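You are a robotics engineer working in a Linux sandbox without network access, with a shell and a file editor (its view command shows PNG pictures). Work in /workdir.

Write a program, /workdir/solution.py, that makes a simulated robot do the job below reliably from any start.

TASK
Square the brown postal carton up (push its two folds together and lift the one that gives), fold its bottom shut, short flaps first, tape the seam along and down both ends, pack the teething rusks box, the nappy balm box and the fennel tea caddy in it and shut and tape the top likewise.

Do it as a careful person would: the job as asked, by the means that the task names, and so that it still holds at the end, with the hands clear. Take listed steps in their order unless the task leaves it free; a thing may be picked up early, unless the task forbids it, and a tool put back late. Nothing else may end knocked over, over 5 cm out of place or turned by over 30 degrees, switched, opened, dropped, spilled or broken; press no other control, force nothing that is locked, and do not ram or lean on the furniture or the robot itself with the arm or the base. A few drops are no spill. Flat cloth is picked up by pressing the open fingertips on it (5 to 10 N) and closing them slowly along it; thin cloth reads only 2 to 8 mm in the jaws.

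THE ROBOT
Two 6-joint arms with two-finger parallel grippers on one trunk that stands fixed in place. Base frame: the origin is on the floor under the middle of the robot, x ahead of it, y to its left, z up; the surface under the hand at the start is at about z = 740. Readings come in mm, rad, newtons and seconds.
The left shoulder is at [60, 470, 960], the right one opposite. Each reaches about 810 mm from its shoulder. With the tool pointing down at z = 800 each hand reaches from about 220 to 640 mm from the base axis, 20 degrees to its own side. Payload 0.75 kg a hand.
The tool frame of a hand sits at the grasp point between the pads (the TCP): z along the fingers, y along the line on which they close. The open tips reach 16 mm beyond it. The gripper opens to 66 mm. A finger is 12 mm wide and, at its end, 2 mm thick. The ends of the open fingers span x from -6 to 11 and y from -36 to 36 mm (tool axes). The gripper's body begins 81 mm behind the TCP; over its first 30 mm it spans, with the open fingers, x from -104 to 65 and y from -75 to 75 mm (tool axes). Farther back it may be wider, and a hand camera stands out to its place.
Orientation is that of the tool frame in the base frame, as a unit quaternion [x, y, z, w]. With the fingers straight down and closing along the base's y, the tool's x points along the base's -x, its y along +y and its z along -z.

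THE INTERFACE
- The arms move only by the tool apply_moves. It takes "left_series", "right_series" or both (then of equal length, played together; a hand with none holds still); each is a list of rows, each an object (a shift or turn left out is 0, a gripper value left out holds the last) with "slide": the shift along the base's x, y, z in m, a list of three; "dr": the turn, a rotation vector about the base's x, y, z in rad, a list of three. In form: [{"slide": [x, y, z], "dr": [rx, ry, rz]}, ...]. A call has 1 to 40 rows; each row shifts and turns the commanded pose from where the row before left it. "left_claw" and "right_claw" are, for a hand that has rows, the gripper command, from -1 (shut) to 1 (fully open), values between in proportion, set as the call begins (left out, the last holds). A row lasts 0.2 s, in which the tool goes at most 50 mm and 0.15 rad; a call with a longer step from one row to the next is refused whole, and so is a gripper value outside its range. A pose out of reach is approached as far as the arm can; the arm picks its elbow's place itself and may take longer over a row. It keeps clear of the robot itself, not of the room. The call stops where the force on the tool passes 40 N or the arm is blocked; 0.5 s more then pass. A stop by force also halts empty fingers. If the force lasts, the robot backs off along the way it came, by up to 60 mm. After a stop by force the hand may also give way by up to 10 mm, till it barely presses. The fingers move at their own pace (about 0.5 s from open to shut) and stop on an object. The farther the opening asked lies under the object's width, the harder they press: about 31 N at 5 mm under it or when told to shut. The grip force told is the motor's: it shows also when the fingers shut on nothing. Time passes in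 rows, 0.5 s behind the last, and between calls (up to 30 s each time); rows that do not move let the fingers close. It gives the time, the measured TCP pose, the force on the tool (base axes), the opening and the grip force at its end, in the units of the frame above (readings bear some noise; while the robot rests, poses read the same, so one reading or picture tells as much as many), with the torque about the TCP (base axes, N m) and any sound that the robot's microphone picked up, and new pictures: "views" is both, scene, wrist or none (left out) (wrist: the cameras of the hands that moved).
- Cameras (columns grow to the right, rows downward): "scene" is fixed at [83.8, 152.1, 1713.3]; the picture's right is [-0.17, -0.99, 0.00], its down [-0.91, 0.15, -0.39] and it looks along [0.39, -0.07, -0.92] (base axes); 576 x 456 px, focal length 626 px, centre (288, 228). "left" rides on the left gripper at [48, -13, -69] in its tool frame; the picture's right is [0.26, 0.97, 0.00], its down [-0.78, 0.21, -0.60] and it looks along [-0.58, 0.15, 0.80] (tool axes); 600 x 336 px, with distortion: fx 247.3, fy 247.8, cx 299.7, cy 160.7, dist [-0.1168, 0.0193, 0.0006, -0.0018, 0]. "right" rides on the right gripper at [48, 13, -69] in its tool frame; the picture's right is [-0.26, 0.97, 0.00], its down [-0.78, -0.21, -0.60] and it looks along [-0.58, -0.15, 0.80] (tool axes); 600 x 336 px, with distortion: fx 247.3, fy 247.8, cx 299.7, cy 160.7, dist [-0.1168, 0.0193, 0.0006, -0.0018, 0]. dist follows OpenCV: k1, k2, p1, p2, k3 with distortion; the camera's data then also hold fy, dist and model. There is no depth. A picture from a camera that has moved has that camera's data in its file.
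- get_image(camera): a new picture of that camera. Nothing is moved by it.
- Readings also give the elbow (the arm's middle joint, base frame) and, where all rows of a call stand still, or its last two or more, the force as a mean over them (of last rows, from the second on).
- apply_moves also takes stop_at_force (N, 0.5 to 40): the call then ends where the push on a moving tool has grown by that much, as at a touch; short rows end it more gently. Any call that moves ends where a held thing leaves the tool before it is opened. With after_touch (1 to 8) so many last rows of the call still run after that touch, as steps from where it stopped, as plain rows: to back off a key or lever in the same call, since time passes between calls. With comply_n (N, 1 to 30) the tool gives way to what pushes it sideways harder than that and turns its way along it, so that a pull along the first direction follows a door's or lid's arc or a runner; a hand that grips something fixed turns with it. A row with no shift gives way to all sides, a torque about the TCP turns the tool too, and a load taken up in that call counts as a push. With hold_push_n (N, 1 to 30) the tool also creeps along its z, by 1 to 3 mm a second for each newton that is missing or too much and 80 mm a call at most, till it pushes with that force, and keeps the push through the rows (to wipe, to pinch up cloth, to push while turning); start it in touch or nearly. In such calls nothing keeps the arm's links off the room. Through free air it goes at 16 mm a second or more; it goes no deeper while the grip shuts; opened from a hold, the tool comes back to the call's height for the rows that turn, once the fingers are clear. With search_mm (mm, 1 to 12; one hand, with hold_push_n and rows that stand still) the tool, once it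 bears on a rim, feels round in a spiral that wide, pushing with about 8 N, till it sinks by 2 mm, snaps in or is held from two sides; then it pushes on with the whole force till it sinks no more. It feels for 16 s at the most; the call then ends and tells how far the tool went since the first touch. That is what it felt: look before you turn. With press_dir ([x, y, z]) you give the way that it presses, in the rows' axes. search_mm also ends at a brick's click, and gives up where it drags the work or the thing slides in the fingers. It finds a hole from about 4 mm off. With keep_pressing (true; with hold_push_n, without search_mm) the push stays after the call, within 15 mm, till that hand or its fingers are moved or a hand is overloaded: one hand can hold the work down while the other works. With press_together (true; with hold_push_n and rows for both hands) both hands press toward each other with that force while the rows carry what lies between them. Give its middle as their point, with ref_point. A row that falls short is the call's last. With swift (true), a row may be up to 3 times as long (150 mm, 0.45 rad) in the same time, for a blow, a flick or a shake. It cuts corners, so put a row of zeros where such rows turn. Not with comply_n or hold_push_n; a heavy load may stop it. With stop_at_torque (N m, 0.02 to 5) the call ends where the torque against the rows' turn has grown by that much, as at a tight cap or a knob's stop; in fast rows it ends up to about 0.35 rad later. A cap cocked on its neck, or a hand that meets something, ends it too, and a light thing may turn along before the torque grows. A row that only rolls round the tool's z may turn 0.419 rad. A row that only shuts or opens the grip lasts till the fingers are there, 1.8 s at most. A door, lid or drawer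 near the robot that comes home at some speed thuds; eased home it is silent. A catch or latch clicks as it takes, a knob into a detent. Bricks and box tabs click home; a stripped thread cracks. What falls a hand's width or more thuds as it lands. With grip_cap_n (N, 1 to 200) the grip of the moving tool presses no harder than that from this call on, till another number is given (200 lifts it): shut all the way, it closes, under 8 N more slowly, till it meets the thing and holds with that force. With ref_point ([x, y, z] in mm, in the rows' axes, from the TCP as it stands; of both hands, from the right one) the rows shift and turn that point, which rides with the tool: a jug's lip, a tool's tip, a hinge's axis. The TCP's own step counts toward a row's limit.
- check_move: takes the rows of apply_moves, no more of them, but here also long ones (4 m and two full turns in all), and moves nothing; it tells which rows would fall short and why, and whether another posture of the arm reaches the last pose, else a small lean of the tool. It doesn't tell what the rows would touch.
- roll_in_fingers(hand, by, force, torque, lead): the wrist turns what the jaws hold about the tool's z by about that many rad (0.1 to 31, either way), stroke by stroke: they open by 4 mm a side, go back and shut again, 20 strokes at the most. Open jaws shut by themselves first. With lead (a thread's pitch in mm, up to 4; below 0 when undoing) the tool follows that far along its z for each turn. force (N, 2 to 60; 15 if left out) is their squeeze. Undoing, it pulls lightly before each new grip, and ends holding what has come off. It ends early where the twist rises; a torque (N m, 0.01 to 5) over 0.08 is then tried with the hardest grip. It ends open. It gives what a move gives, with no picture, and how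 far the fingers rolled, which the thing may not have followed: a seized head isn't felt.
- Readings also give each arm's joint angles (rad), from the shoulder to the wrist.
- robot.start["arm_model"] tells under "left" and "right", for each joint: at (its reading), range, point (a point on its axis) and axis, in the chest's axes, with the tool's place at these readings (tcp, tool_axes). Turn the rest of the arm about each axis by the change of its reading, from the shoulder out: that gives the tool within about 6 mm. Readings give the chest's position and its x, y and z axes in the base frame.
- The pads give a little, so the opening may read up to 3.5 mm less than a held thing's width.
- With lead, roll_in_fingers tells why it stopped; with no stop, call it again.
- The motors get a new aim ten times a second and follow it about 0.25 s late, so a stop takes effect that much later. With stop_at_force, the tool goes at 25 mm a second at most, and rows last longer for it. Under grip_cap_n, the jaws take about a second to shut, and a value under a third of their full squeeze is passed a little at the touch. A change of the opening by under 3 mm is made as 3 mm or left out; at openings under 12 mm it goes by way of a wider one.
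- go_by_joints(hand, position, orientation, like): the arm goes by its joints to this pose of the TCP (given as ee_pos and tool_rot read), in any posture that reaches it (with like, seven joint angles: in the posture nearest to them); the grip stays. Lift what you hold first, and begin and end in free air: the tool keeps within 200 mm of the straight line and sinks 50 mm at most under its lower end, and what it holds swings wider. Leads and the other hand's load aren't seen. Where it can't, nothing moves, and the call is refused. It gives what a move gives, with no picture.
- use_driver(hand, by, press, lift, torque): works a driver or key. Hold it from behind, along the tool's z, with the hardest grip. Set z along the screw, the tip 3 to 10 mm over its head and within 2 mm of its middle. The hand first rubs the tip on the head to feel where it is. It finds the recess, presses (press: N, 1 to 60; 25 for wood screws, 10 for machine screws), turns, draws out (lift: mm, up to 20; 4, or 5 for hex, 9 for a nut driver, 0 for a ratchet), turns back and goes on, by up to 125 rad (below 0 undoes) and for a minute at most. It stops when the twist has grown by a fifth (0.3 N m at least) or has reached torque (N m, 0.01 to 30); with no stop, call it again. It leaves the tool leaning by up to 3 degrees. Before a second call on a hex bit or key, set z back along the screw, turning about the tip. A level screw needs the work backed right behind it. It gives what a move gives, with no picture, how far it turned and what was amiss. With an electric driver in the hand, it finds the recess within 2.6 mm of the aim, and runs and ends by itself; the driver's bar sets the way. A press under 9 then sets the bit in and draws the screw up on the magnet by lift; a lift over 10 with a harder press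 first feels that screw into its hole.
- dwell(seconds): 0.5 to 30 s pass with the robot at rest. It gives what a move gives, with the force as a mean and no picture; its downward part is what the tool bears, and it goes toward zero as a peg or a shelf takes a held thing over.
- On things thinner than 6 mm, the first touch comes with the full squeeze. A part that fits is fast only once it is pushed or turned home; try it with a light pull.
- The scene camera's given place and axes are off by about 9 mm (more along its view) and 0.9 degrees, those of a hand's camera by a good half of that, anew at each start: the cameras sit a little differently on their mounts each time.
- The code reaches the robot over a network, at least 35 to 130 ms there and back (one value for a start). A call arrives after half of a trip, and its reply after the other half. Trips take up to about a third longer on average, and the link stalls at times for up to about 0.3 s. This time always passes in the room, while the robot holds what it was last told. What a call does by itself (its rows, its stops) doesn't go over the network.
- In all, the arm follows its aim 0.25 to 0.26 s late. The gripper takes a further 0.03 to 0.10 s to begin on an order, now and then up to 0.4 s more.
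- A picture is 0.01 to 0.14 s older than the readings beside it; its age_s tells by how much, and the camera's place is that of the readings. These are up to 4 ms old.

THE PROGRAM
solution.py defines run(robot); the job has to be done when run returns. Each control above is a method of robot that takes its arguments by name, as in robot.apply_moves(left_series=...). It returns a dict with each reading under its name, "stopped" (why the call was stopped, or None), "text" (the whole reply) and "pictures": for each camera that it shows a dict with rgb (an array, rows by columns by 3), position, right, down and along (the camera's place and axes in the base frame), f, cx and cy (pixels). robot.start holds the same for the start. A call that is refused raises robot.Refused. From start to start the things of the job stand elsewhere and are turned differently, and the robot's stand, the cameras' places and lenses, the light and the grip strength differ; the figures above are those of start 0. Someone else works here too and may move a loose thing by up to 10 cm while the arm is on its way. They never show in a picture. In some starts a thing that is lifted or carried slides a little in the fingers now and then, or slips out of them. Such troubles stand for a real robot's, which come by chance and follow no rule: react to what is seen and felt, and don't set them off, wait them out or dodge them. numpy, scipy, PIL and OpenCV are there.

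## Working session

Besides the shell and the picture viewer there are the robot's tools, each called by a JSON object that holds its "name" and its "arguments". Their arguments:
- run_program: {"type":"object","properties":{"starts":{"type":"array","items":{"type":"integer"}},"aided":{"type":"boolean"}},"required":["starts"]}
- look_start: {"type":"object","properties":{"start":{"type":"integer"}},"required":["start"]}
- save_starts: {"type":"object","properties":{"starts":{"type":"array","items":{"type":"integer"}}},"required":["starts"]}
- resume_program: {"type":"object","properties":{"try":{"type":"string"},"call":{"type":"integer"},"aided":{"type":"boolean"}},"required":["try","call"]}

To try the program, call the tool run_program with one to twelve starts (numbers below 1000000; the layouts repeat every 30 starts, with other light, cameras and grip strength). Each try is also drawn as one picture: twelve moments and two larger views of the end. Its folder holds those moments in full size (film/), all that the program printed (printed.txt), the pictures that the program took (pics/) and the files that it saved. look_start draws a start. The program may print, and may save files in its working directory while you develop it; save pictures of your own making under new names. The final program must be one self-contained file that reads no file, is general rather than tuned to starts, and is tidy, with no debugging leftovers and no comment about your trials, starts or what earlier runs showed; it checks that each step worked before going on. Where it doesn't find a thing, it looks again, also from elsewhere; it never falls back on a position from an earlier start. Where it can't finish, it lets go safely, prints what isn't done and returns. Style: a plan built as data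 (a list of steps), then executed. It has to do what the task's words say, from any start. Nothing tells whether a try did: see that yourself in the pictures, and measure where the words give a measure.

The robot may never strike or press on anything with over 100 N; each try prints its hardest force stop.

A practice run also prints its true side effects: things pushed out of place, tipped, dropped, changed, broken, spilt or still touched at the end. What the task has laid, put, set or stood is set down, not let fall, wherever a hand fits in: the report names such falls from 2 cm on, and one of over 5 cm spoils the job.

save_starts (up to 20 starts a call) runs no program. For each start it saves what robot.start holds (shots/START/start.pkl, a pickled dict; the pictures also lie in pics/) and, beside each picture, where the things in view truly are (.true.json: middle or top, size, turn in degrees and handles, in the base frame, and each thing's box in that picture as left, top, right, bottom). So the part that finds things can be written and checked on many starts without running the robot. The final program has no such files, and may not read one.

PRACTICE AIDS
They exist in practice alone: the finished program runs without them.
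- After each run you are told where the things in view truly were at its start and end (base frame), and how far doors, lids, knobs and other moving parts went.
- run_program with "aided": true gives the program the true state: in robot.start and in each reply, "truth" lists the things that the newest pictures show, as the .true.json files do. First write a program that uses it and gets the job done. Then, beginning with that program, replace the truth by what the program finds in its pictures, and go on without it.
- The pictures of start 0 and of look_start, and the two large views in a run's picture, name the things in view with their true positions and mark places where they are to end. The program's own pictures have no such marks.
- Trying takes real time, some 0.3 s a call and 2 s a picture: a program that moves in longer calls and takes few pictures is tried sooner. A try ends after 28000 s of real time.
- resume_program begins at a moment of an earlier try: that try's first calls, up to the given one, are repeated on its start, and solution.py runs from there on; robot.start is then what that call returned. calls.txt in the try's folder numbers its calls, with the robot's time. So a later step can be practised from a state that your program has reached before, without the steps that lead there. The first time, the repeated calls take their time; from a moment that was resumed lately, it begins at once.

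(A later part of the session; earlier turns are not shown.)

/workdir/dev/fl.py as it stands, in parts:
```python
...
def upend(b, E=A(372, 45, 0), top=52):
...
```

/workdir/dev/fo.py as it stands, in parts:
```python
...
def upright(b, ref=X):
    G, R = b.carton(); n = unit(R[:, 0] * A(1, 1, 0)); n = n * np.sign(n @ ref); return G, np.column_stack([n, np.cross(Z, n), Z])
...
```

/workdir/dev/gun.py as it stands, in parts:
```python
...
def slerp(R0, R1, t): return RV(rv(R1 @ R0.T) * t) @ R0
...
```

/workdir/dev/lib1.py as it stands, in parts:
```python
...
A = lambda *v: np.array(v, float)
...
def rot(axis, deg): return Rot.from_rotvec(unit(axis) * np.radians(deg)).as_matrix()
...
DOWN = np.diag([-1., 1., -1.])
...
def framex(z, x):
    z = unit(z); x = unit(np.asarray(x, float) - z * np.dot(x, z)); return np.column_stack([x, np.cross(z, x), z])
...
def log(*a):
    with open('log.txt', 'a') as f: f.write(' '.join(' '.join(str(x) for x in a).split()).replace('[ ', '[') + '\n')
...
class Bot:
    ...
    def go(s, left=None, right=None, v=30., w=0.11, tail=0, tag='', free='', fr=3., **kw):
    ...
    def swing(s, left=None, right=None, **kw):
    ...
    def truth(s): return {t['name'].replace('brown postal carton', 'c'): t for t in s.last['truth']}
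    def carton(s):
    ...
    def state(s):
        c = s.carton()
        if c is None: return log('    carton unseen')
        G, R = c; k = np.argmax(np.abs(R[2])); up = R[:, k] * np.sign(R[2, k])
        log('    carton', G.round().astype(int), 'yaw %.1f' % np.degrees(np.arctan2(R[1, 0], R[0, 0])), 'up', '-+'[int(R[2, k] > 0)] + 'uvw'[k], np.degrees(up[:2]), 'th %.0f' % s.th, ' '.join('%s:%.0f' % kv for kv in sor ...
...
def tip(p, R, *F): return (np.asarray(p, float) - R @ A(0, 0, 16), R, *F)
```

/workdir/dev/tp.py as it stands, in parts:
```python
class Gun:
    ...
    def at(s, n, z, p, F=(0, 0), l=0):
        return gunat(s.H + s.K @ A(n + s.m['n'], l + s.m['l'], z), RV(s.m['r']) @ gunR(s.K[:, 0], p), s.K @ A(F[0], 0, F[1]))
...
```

```bash
cd /workdir; dev/L; dev/S scene 9 3 0.7
```

```text
1 l [369 112 1054] e [1.8 -0.3 -2.8] 0.3 F [9 -6 2]
1 r [398 -252 1056] e [0.9 -1.2 -0.8] 0.5 F [10 2 0]
2 l [373 52 876] e [1.5 0.2 -0. ] 0.3 F [-5 5 6]
2 r [393 -190 878] e [0.9 -1.1 1.4] 0.7 F [-6 -2 5]
3 l [375 34 878] e [2.1 -0.8 1.7] 0.6 F [-3 12 0]
3 r [390 -171 876] e [-1.3 2.1 -0.6] 0.3 F [-3 -11 1]
carton [408 -69 876] yaw -176.1 up -v [-0. 0.] th 90 bb:91 fb:91 lb:102 rb:105
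4 l [388 56 952] e [-4.2 -4.2 -4.1] 0.8 F [-1 6 -9]
4 r [403 -151 952] e [2.5 -2. -4.3] 0.7 F [1 -10 -8]
carton [410 -50 938] yaw -179.6 up -v [39.7 6.5] th 90 bb:91 fb:91 lb:102 rb:104
5 l [409 82 909] e [-0.9 -2.7 5.1] 0.8 F [-7 11 6]
5 r [413 -128 897] e [2.6 -3.2 -6.1] 1.0 F [-7 -12 1]
carton [410 -26 887] yaw 126.1 up +u [-1.9 2.6] th 90 bb:91 fb:91 lb:101 rb:103
6 l [411 82 892] e [1.1 -2. 6.1] 0.8 F [-7 12 8]
6 r [411 -127 881] e [1.2 -2.7 -4.5] 0.8 F [-5 -12 1]
carton [410 -26 870] yaw 123.8 up +u [-1.8 2.7] th 90 bb:91 fb:91 lb:101 rb:103
7 l [410 107 884] e [-0.1 0.8 -4.9] 0.8 F [7 -4 -9]
7 r [410 -146 885] e [0.2 0. -3.8] 0.4 F [6 4 -8]
8 l [411 137 944] e [1.1 0.9 -4.2] 0.3 F [7 -4 -7]
8 r [410 -177 946] e [0. -1. -3.] 0.3 F [8 3 -7]
carton [409 -23 864] yaw 108.2 up +u [-0.1 0.2] th 90 bb:91 fb:91 lb:101 rb:103
9 l [298 241 1002] e [-1.9 0.6 2. ] 0.3 F [4 -7 1]
9 r [300 -279 1002] e [-0.5 0.9 1.5] 0.4 F [2 6 2]
10 l [220 51 920] e [1.5 -1.3 1.6] 0.1 F [0 9 4]
10 r [228 -120 919] e [0.6 0.7 0.2] 0.4 F [0 -6 3]
11 l [234 53 909] e [0.9 -0.4 0. ] 0.2 F [-1 -1 2]
11 r [244 -119 909] e [1. 0.6 0.4] 0.4 F [-1 -1 3]
12 l [277 57 907] e [-1.2 1.3 -1.9] 0.5 F [0 -7 -6]
12 r [288 -118 908] e [-0.2 -1. -0.5] 0.0 F [-1 -6 4]
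carton [409 -23 864] yaw 118.3 up +u [-0.1 0.3] th 90 bb:91 fb:91 rb:103
13 l [276 54 908] e [-1.4 -2.2 -0.4] 1.3 F [1 -10 0]
13 r [283 -113 908] e [-4.4 4.5 -0.9] 1.8 F [0 -3 4]
carton [404 -28 865] yaw -107.7 up +u [-0.2 -0.8] th 90 bb:91 fb:91 ft:-4 rb:102
14 l [327 92 1005] e [-3.1 -4.4 -0.6] 1.2 F [3 -10 -2]
14 r [327 -72 1005] e [-8.5 5.5 -0.6] 2.5 F [-4 -5 -3]
carton [379 9 886] yaw -1.3 up +v [-39.2 -1.1] th 90 bb:91 fb:91 lb:100 rb:102
15 l [414 130 940] e [-2.5 -2.2 1.6] 1.0 F [-8 6 -2]
15 r [409 -38 939] e [-7.8 4.2 0.5] 1.6 F [-13 -13 -5]
carton [361 47 824] yaw -2.1 up +v [2.5 0.3] th 90 bb:90 fb:91 lb:100 rb:101
16 l [415 130 921] e [-1.7 -1.9 1.5] 0.8 F [2 -2 3]
16 r [410 -37 922] e [-6.5 4.8 1.9] 1.6 F [2 6 3]
carton [362 48 806] yaw -2.0 up +v [2.7 0.7] th 90 bb:90 bt:-2 fb:91 lb:99 rb:101
17 l [415 188 891] e [-1.9 -3.9 0.8] 1.8 F [0 -6 2]
17 r [406 -92 891] e [-11.2 9.9 0.7] 2.4 F [-1 6 3]
carton [358 46 804] yaw -0.8 up +v [4. 2.2] th 90 bb:90 bt:-54 fb:91 ft:-48 lb:99 rb:100
18 l [414 159 913] e [-3.5 -3.4 -0.2] 1.2 F [-8 2 0]
18 r [411 -66 914] e [-6.4 6.6 1.3] 2.5 F [-10 -6 -2]
carton [362 45 803] yaw -0.5 up +v [1.9 1.9] th 90 bb:90 bt:-27 fb:91 ft:-22 lb:98 rb:100
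19 l [414 159 913] e [-3.3 -3.4 -0.2] 1.2 F [-3 1 -1]
19 r [418 -72 914] e [0.5 0.3 0.9] 0.8 F [-2 -2 2]
20 l [416 248 1010] e [-0.6 0.6 -4.2] 0.2 F [1 -1 -6]
20 r [419 -159 1011] e [1.9 -2.1 -2.5] 0.3 F [10 7 1]
carton [365 41 792] yaw -1.4 up +v [-0. 0.] th 90 bb:90 bt:-25 fb:91 ft:-22 rb:99
```

View /workdir/pics/a.png

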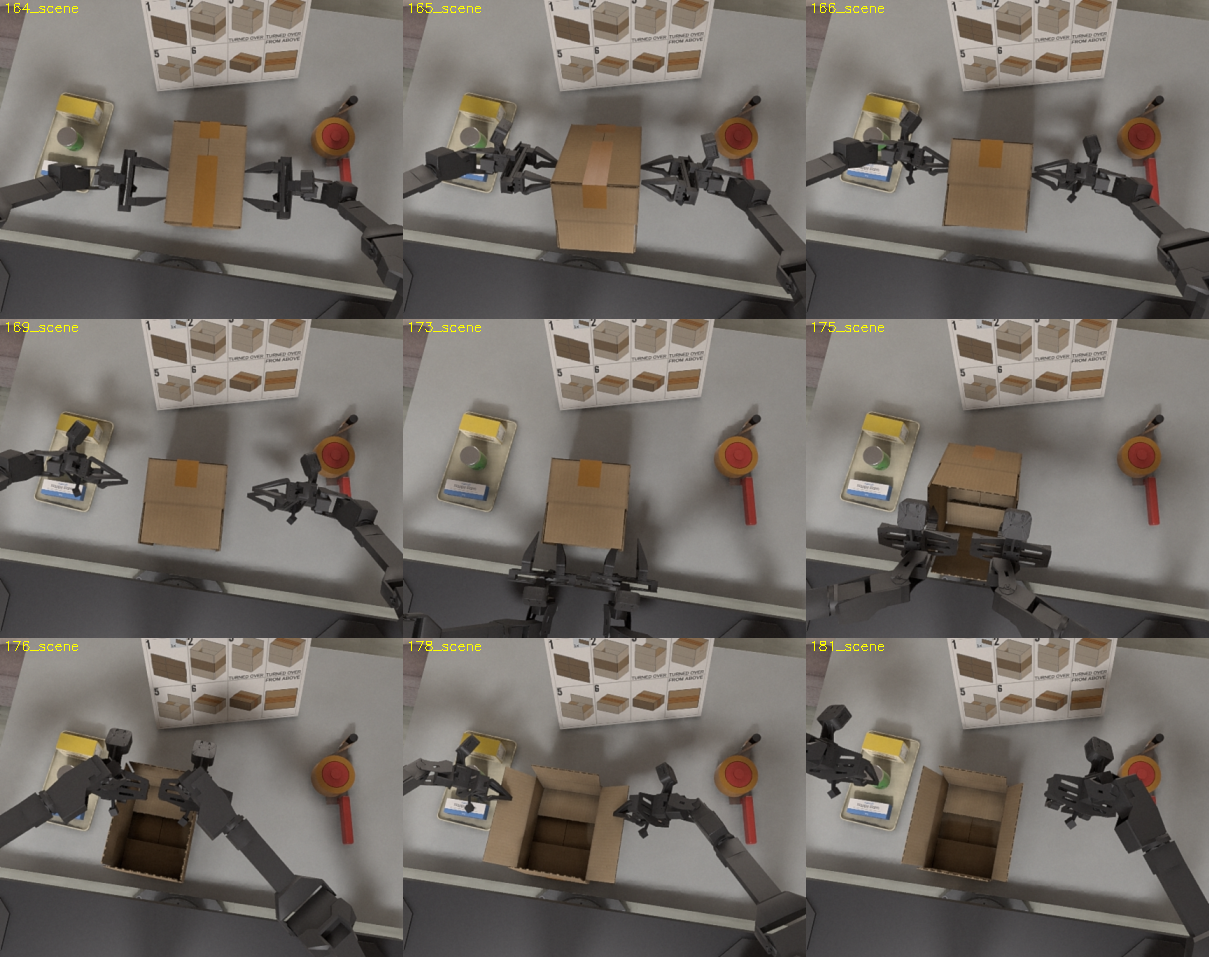

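```bash
cd /workdir
cat > dev/pk.py <<'E'
GOODS = [('teething rusks box', 70, 46, 22, 12, 0, 0, [(-20, -13), (-44, -13)]), ('nappy balm box', 34, 40, 16, 12, 90, 15, [(45, -12), (-17, -12)]), ('fennel tea caddy', 72, 53, 22, -10, 0, 0, [(-12, 45), (-12, 45)])]
def pack(b, name, H, W, deep, lean, turn, off, path):
    t = b.truth()[name]; G, K = upright(b); G[2] = 747; log(name, t['centre'], t['yaw'], t['size'])
    M0 = rot(Z, t['yaw'] % 180 - 90 if 'caddy' not in name else 0); B = A(*t['centre'][:2], 744); M1 = K @ rot(Z, turn)
    R = rot(X, -lean) @ framex(-Z, Y); at = lambda p, M: tip(p + M @ A(0, off, H - deep), M @ R); op = min(1, (W + 18) / 33 - 1)
    b.swing(left=at(B + 130 * Z, M0), left_claw=op, free='l', tail=1, views='wrist')
    b.go(left=at(B + 45 * Z, M0), v=20, free='l', tail=1)
    b.go(left=at(B, M0), v=8, tail=1)
    b.go(left=at(B, M0), left_claw=-1, grip_cap_n=15, tail=7); log('w', b.last['left_grip_width'], b.last['left_grasp_force'])
    P = [G + K @ A(n, l, 0) for n, l in path]
    b.go(left=[at(B + 30 * Z, M0)], v=8)
    b.go(left=[at(A(*B[:2], 900), M0), at(A(P[0][0], P[0][1] + 200, 945), slerp(M0, M1, .6)), at(P[0] + 198 * Z, M1)], v=25, free='l', tail=1, views='both'); where(b, name)
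    b.go(left=at(P[0] + 50 * Z, M1), v=15, free='l', tail=1); where(b, name)
    b.go(left=[at(P[0] + 8 * Z, M1), at(P[1] + 6 * Z, M1)], v=6, tail=1, views='scene'); where(b, name)
    b.go(left=at(P[1] - 2 * Z, M1), v=3, tail=1); where(b, name)
    b.go(left=at(P[1] - 2 * Z, M1), left_claw=(W + 12) / 33 - 1, tail=3)
    b.go(left=[at(P[1] + 30 * Z, M1), at(A(*P[0][:2], 747) * .4 + P[1] * .6 + 70 * Z, M1), at(P[1] + 160 * Z, M1)], v=15, free='l', tail=1)
    b.go(left=at(A(P[1][0], P[1][1] + 200, 930), M1), free='l', views='scene'); b.state()
    for g in GOODS: where(b, g[0])
def where(b, name):
    t = b.truth().get(name)
    if t and b.carton(): G, K = upright(b); G[2] = 747; log('      ', name[:6], K.T @ (A(*t['centre']) - G), t['yaw'], t.get('tilt'))
E
echo "lib1.py sq.py gun.py st.py fo.py tp.py fl.py pk.py m.py" > dev/FILES
cat > dev/m.py <<'E'
def run(robot):
    b = Bot(robot)
    b.go(right=(A(350, -300, 1000), DOWN), left=(A(300, 330, 1050), DOWN), views='scene')
    for g in GOODS: pack(b, *g)
E
dev/R 057 140
```

```text
(no output)
```

{"name": "resume_program", "arguments": {"try": "057_start5", "call": 140, "aided": true}}

```text
start 5: the program ran to its end; ended at 557 s after 37 calls; force stops 0; side effects: none; picture: runs/058_start5/film.png
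truly, at the start (base frame, mm): brown postal carton middle [446.0, 0.0, 742.0], turned -89.0 degrees; teething rusks box middle [556.0, 310.0, 779.0], turned -95.0 degrees; brown postal carton inside top [401.0, -1.0, 828.0], turned -89.0 degrees; nappy balm box middle [382.0, 325.0, 761.0], turned -91.0 degrees; fennel tea caddy middle [469.0, 317.0, 780.0], turned -95.0 degrees; brown postal carton front bottom flap middle [352.0, -2.0, 742.0], turned to 0.0 degrees (shut 90.0, open 0.0); brown postal carton left bottom flap middle [355.0, 33.0, 749.0], turned to 0.0 degrees (shut 90.0, open 0.0); brown postal carton back bottom flap middle [356.0, -172.0, 752.0], turned to 0.0 degrees (shut 90.0, open 0.0); brown postal carton left wall middle [445.0, 35.0, 749.0], turned to 2.0 degrees (shut 90.0, open 0.0); brown postal carton back wall middle [450.0, -170.0, 752.0], turned to 178.0 degrees (shut 90.0, open 0.0); brown postal carton left top flap middle [535.0, 38.0, 749.0], turned to 0.0 degrees (shut 90.0, open 0.0); brown postal carton front top flap middle [540.0, 3.0, 742.0], turned to 0.0 degrees (shut 90.0, open 0.0); brown postal carton back top flap middle [544.0, -167.0, 752.0], turned to 0.0 degrees (shut 90.0, open 0.0); cream goods tray middle [471.0, 317.0, 747.0], turned -95.0 degrees
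truly, at the end (base frame, mm): brown postal carton middle [368.0, 128.0, 792.0], turned -1.0 degrees; teething rusks box middle [278.0, 35.0, 782.0], turned -90.0 degrees; brown postal carton inside top [366.0, 41.0, 748.0], turned -1.0 degrees; nappy balm box middle [357.0, 38.0, 764.0], turned 1.0 degrees; fennel tea caddy middle [358.0, 87.0, 780.0], turned -97.0 degrees; brown postal carton front top flap middle [368.0, 144.0, 883.0], turned to -22.1 degrees (shut 90.0, open 0.0); brown postal carton back top flap middle [363.0, -64.0, 882.0], turned to -24.9 degrees (shut 90.0, open 0.0); cream goods tray middle [471.0, 317.0, 747.0], turned -95.0 degrees; brown postal carton left top flap middle [244.0, 44.0, 882.0], turned to 0.6 degrees (shut 90.0, open 0.0); brown postal carton right top flap middle [487.0, 38.0, 882.0], turned to 0.1 degrees (shut 90.0, open 0.0); brown postal carton front bottom flap middle [367.0, 85.0, 742.0], turned to 90.3 degrees (shut 90.0, open 0.0); brown postal carton back wall middle [363.0, -46.0, 792.0], turned to 89.8 degrees (shut 90.0, open 0.0); brown postal carton left wall middle [244.0, 44.0, 792.0], turned to 90.2 degrees (shut 90.0, open 0.0); red tape gun middle [548.0, -419.0, 769.0], turned 9.0 degrees; brown postal carton right wall middle [487.0, 38.0, 792.0], turned to 90.2 degrees (shut 90.0, open 0.0); brown postal carton left bottom flap middle [287.0, 43.0, 746.0], turned to 90.0 degrees (shut 90.0, open 0.0)
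truly, parts that move: brown postal carton front bottom flap turns from 90 (shut) to 0 (open) degrees: 0 at the start, 0 to 91 on the way, 90.3 at the end; brown postal carton left bottom flap turns from 90 (shut) to 0 (open) degrees: 0 at the start, 0 to 102.1 on the way, 90 at the end; brown postal carton back bottom flap turns from 90 (shut) to 0 (open) degrees: 0 at the start, 0 to 90.7 on the way, 90.2 at the end; brown postal carton left wall turns from 90 (shut) to 0 (open) degrees: 2 at the start, 2 to 90.3 on the way, 90.2 at the end; brown postal carton back wall turns from 90 (shut) to 0 (open) degrees: 178 at the start, 89.7 to 178 on the way, 89.8 at the end; brown postal carton left top flap turns from 90 (shut) to 0 (open) degrees: 0 at the start, 0 to 0.6 on the way, 0.6 at the end; brown postal carton front top flap turns from 90 (shut) to 0 (open) degrees: 0 at the start, -48.1 to 0.9 on the way, -22.1 at the end; brown postal carton back top flap turns from 90 (shut) to 0 (open) degrees: 0 at the start, -53.8 to 1.5 on the way, -24.9 at the end
```

```bash
cd /workdir; dev/L | cut -c1-120; dev/S scene 9 3 1.3 40,100,360,330
```

```text
1 l [300 329 1052] e [0.1 -0.8 2. ] 0.7 F [6 -4 3]
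1 r [350 -299 1002] e [0. 0.6 2.1] 0.3 F [8 5 0]
teething rusks box [556.0, 310.0, 779.0] -95.0 [105.0, 46.0, 70.0]
2 l [557 314 941] e [0.4 0.5 3.5] 0.6 F [-13 4 -1]
3 l [556 315 855] e [-0.2 1.3 2.2] 0.3 F [1 0 4]
4 l [556 314 808] e [-0.3 1. 0.2] 0.4 F [2 -1 3]
5 l [556 314 807] e [-0.8 0.4 -1.1] 0.4 F [-4 0 2]
w 45.2 15.6
6 l [554 315 829] e [-2.1 1.7 -9.1] 1.1 F [1 0 -7]
7 l [343 31 1005] e [-2.5 -1. -3.3] 0.5 F [-9 12 -4]
teethi [-20.2 -11.5 229. ] -92.0 1
8 l [345 30 863] e [-0.6 -1.7 1.9] 0.3 F [1 0 2]
teethi [-19.2 -11.5 86. ] -92.0 1
9 l [326 35 814] e [4.9 2.7 -2.2] 0.7 F [9 -10 -3]
teethi [-37.3 -6.9 38. ] -91.0 1
10 l [326 35 812] e [4.9 2.3 3.1] 1.0 F [0 2 9]
teethi [-37.4 -7.9 36. ] -92.0 1
11 l [326 35 812] e [4.6 2.7 3.3] 0.9 F [-4 5 0]
12 l [323 34 966] e [2. 1.9 -4.6] 0.3 F [1 -2 -6]
13 l [324 232 995] e [2.7 -0.4 1.4] 0.7 F [7 -5 1]
carton [366 41 792] yaw -1.4 up +v [-0. -0.] th 90 bt:-25 fb:90 ft:-22 lb:90 rb:93
teethi [-37.5 -7.9 35. ] -92.0 0
nappy [9.3 284.3 14. ] -91.0 0
fennel [96.5 278.4 33. ] -95.0 0
nappy balm box [382.0, 325.0, 761.0] -91.0 [110.0, 40.0, 34.0]
14 l [382 344 908] e [-0.7 0.9 0.1] 0.3 F [0 -1 4]
15 l [381 345 824] e [-0.9 1.3 1. ] 0.5 F [2 0 4]
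16 l [380 343 777] e [-2. -0.1 -0.6] 0.3 F [0 1 4]
17 l [381 343 777] e [-1.6 -0.6 -1.1] 0.3 F [-2 1 5]
w 39.9 12.3
18 l [380 343 805] e [-2. -0.1 -2.3] 0.7 F [-1 0 -8]
19 l [389 27 980] e [-2.7 -1.7 1.3] 0.4 F [-9 14 -5]
nappy [44.6 -9.9 217. ] 1.0 3
20 l [392 26 832] e [-0.6 -2.7 1.5] 0.5 F [1 -2 3]
nappy [47.6 -9.8 69. ] 0.0 3
21 l [335 34 783] e [4.7 3.8 -4. ] 1.0 F [8 -13 -5]
nappy [-8.4 -2.2 19. ] 1.0 3
22 l [335 32 782] e [5.2 2.6 3. ] 1.1 F [-3 8 7]
nappy [-8.4 -3.2 18. ] 1.0 3
23 l [336 33 782] e [5.4 3.2 3.3] 1.2 F [-1 4 0]
24 l [331 31 935] e [0.9 0.7 -5.4] 0.7 F [1 -1 -5]
25 l [330 230 966] e [0.4 -0.1 1.8] 0.5 F [6 -6 0]
carton [366 41 792] yaw -1.4 up +v [0. 0.] th 90 bb:90 bt:-25 fb:90 ft:-22 lb:90 rb:90
teethi [-87.3 -8.2 35. ] -90.0 0
nappy [-8.4 -3.2 17. ] 1.0 0
fennel [96.7 278.4 33. ] -95.0 0
fennel tea caddy [469.0, 317.0, 780.0] -95.0 [53.0, 53.0, 72.0]
26 l [469 315 941] e [0. 0.6 1. ] 0.6 F [-10 4 -1]
27 l [470 315 857] e [1.1 1.2 2. ] 0.4 F [1 -2 4]
28 l [469 316 810] e [0.2 1.7 -0.3] 0.2 F [1 -1 3]
29 l [469 316 808] e [0.4 1.9 -1.6] 0.3 F [5 -1 5]
w 50.7 12.6
30 l [468 316 834] e [-1. 1.9 -6.2] 0.6 F [2 -1 -7]
31 l [351 83 1010] e [-3.2 -0.5 -0.5] 0.3 F [-5 4 -2]
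fennel [-12.6 43.7 234. ] -96.0 0
32 l [354 82 863] e [-0.1 -1.7 0.3] 0.3 F [2 -2 2]
fennel [-9.6 42.8 87. ] -97.0 1
33 l [355 83 817] e [0.1 -0.7 -1.4] 0.1 F [2 -3 2]
fennel [-9.6 43.8 41. ] -97.0 0
34 l [355 84 810] e [0.3 0.4 -1.2] 0.1 F [0 0 4]
fennel [-8.6 45.8 34. ] -97.0 0
35 l [355 84 809] e [0.6 0.8 -1.7] 0.2 F [0 -1 3]
36 l [356 85 968] e [1.4 1.2 -5. ] 0.6 F [1 -1 -6]
37 l [356 284 997] e [1.6 0.6 1.3] 0.3 F [8 -7 1]
carton [366 41 792] yaw -1.4 up +v [0. -0.] th 90 bt:-25 fb:90 ft:-22 lb:90
teethi [-87.3 -8.2 35. ] -90.0 0
nappy [-8.4 -3.2 17. ] 1.0 0
fennel [-8.6 45.8 33. ] -97.0 0
```

View /workdir/pics/a.png

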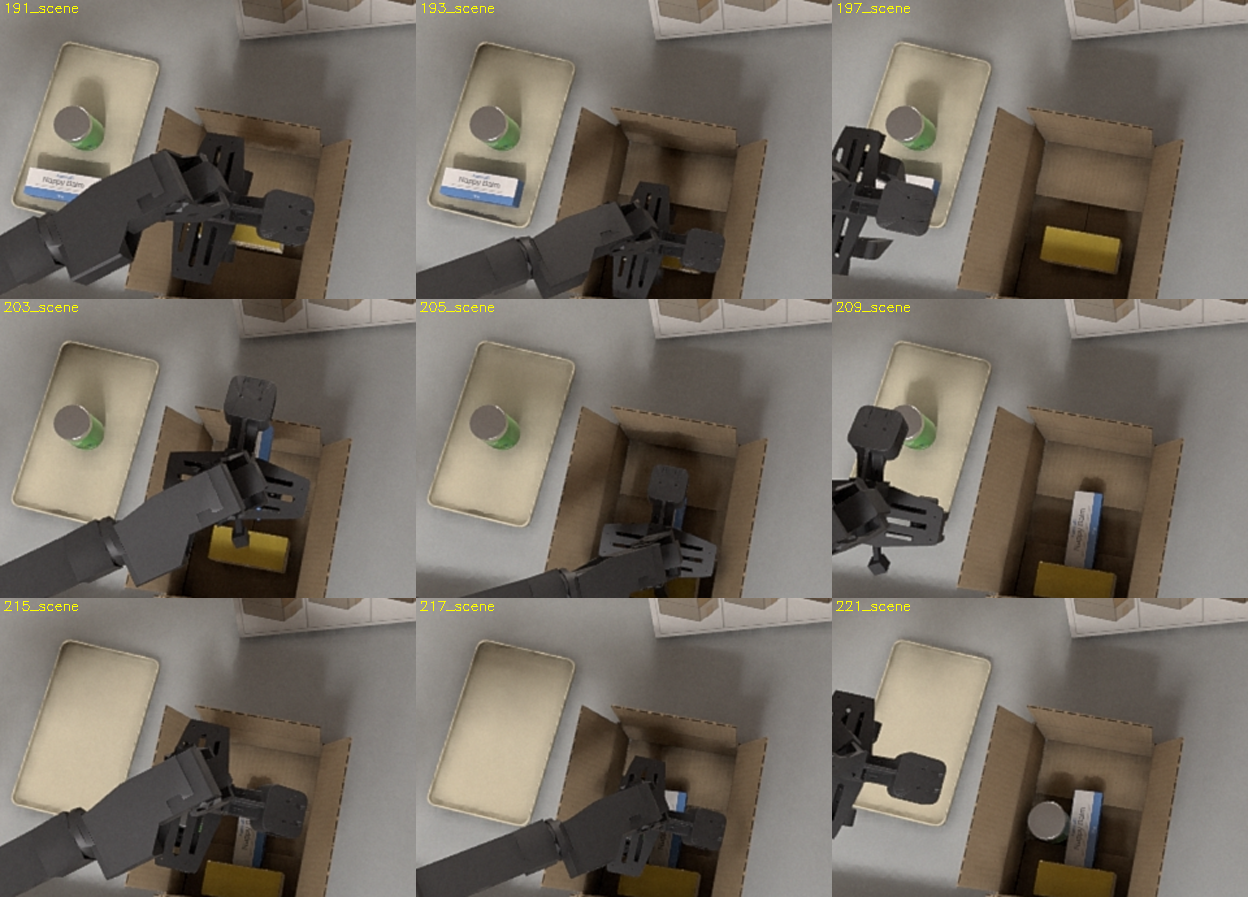

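```bash
cd /workdir; ls dev runs | head -120
```

```text
dev:
FILES
L
R
S
build.sh
cfg.py
dry.py
e1.py
e2.py
e3.py
e4.py
e5.py
fitj.py
fitk.py
fl.py
fo.py
fo_old.py
gaps.py
geo.py
gun.py
lib0.py
lib1.py
m.py
pk.py
plot.py
sheet.py
sq.py
st.py
tp.py

runs:
002_start1
003_start0
004_start0
005_start0
006_start0
006_start1
007_start0
008_start0
009_start3
010_start3
011_start3
012_start3
013_start5
014_start5
015_start5
016_start5
017_start3
017_start5
018_start5
019_start5
020_start5
021_start5
022_start5
023_start5
024_start5
025_start5
026_start5
027_start5
028_start5
029_start5
030_start5
031_start5
032_start5
033_start5
034_start5
035_start5
036_start5
037_start5
038_start5
039_start5
040_start5
041_start5
042_start5
043_start5
044_start5
045_start5
046_start5
047_start5
048_start5
049_start5
050_start5
051_start5
052_start5
053_start5
054_start5
055_start5
056_start5
057_start5
058_start5
```

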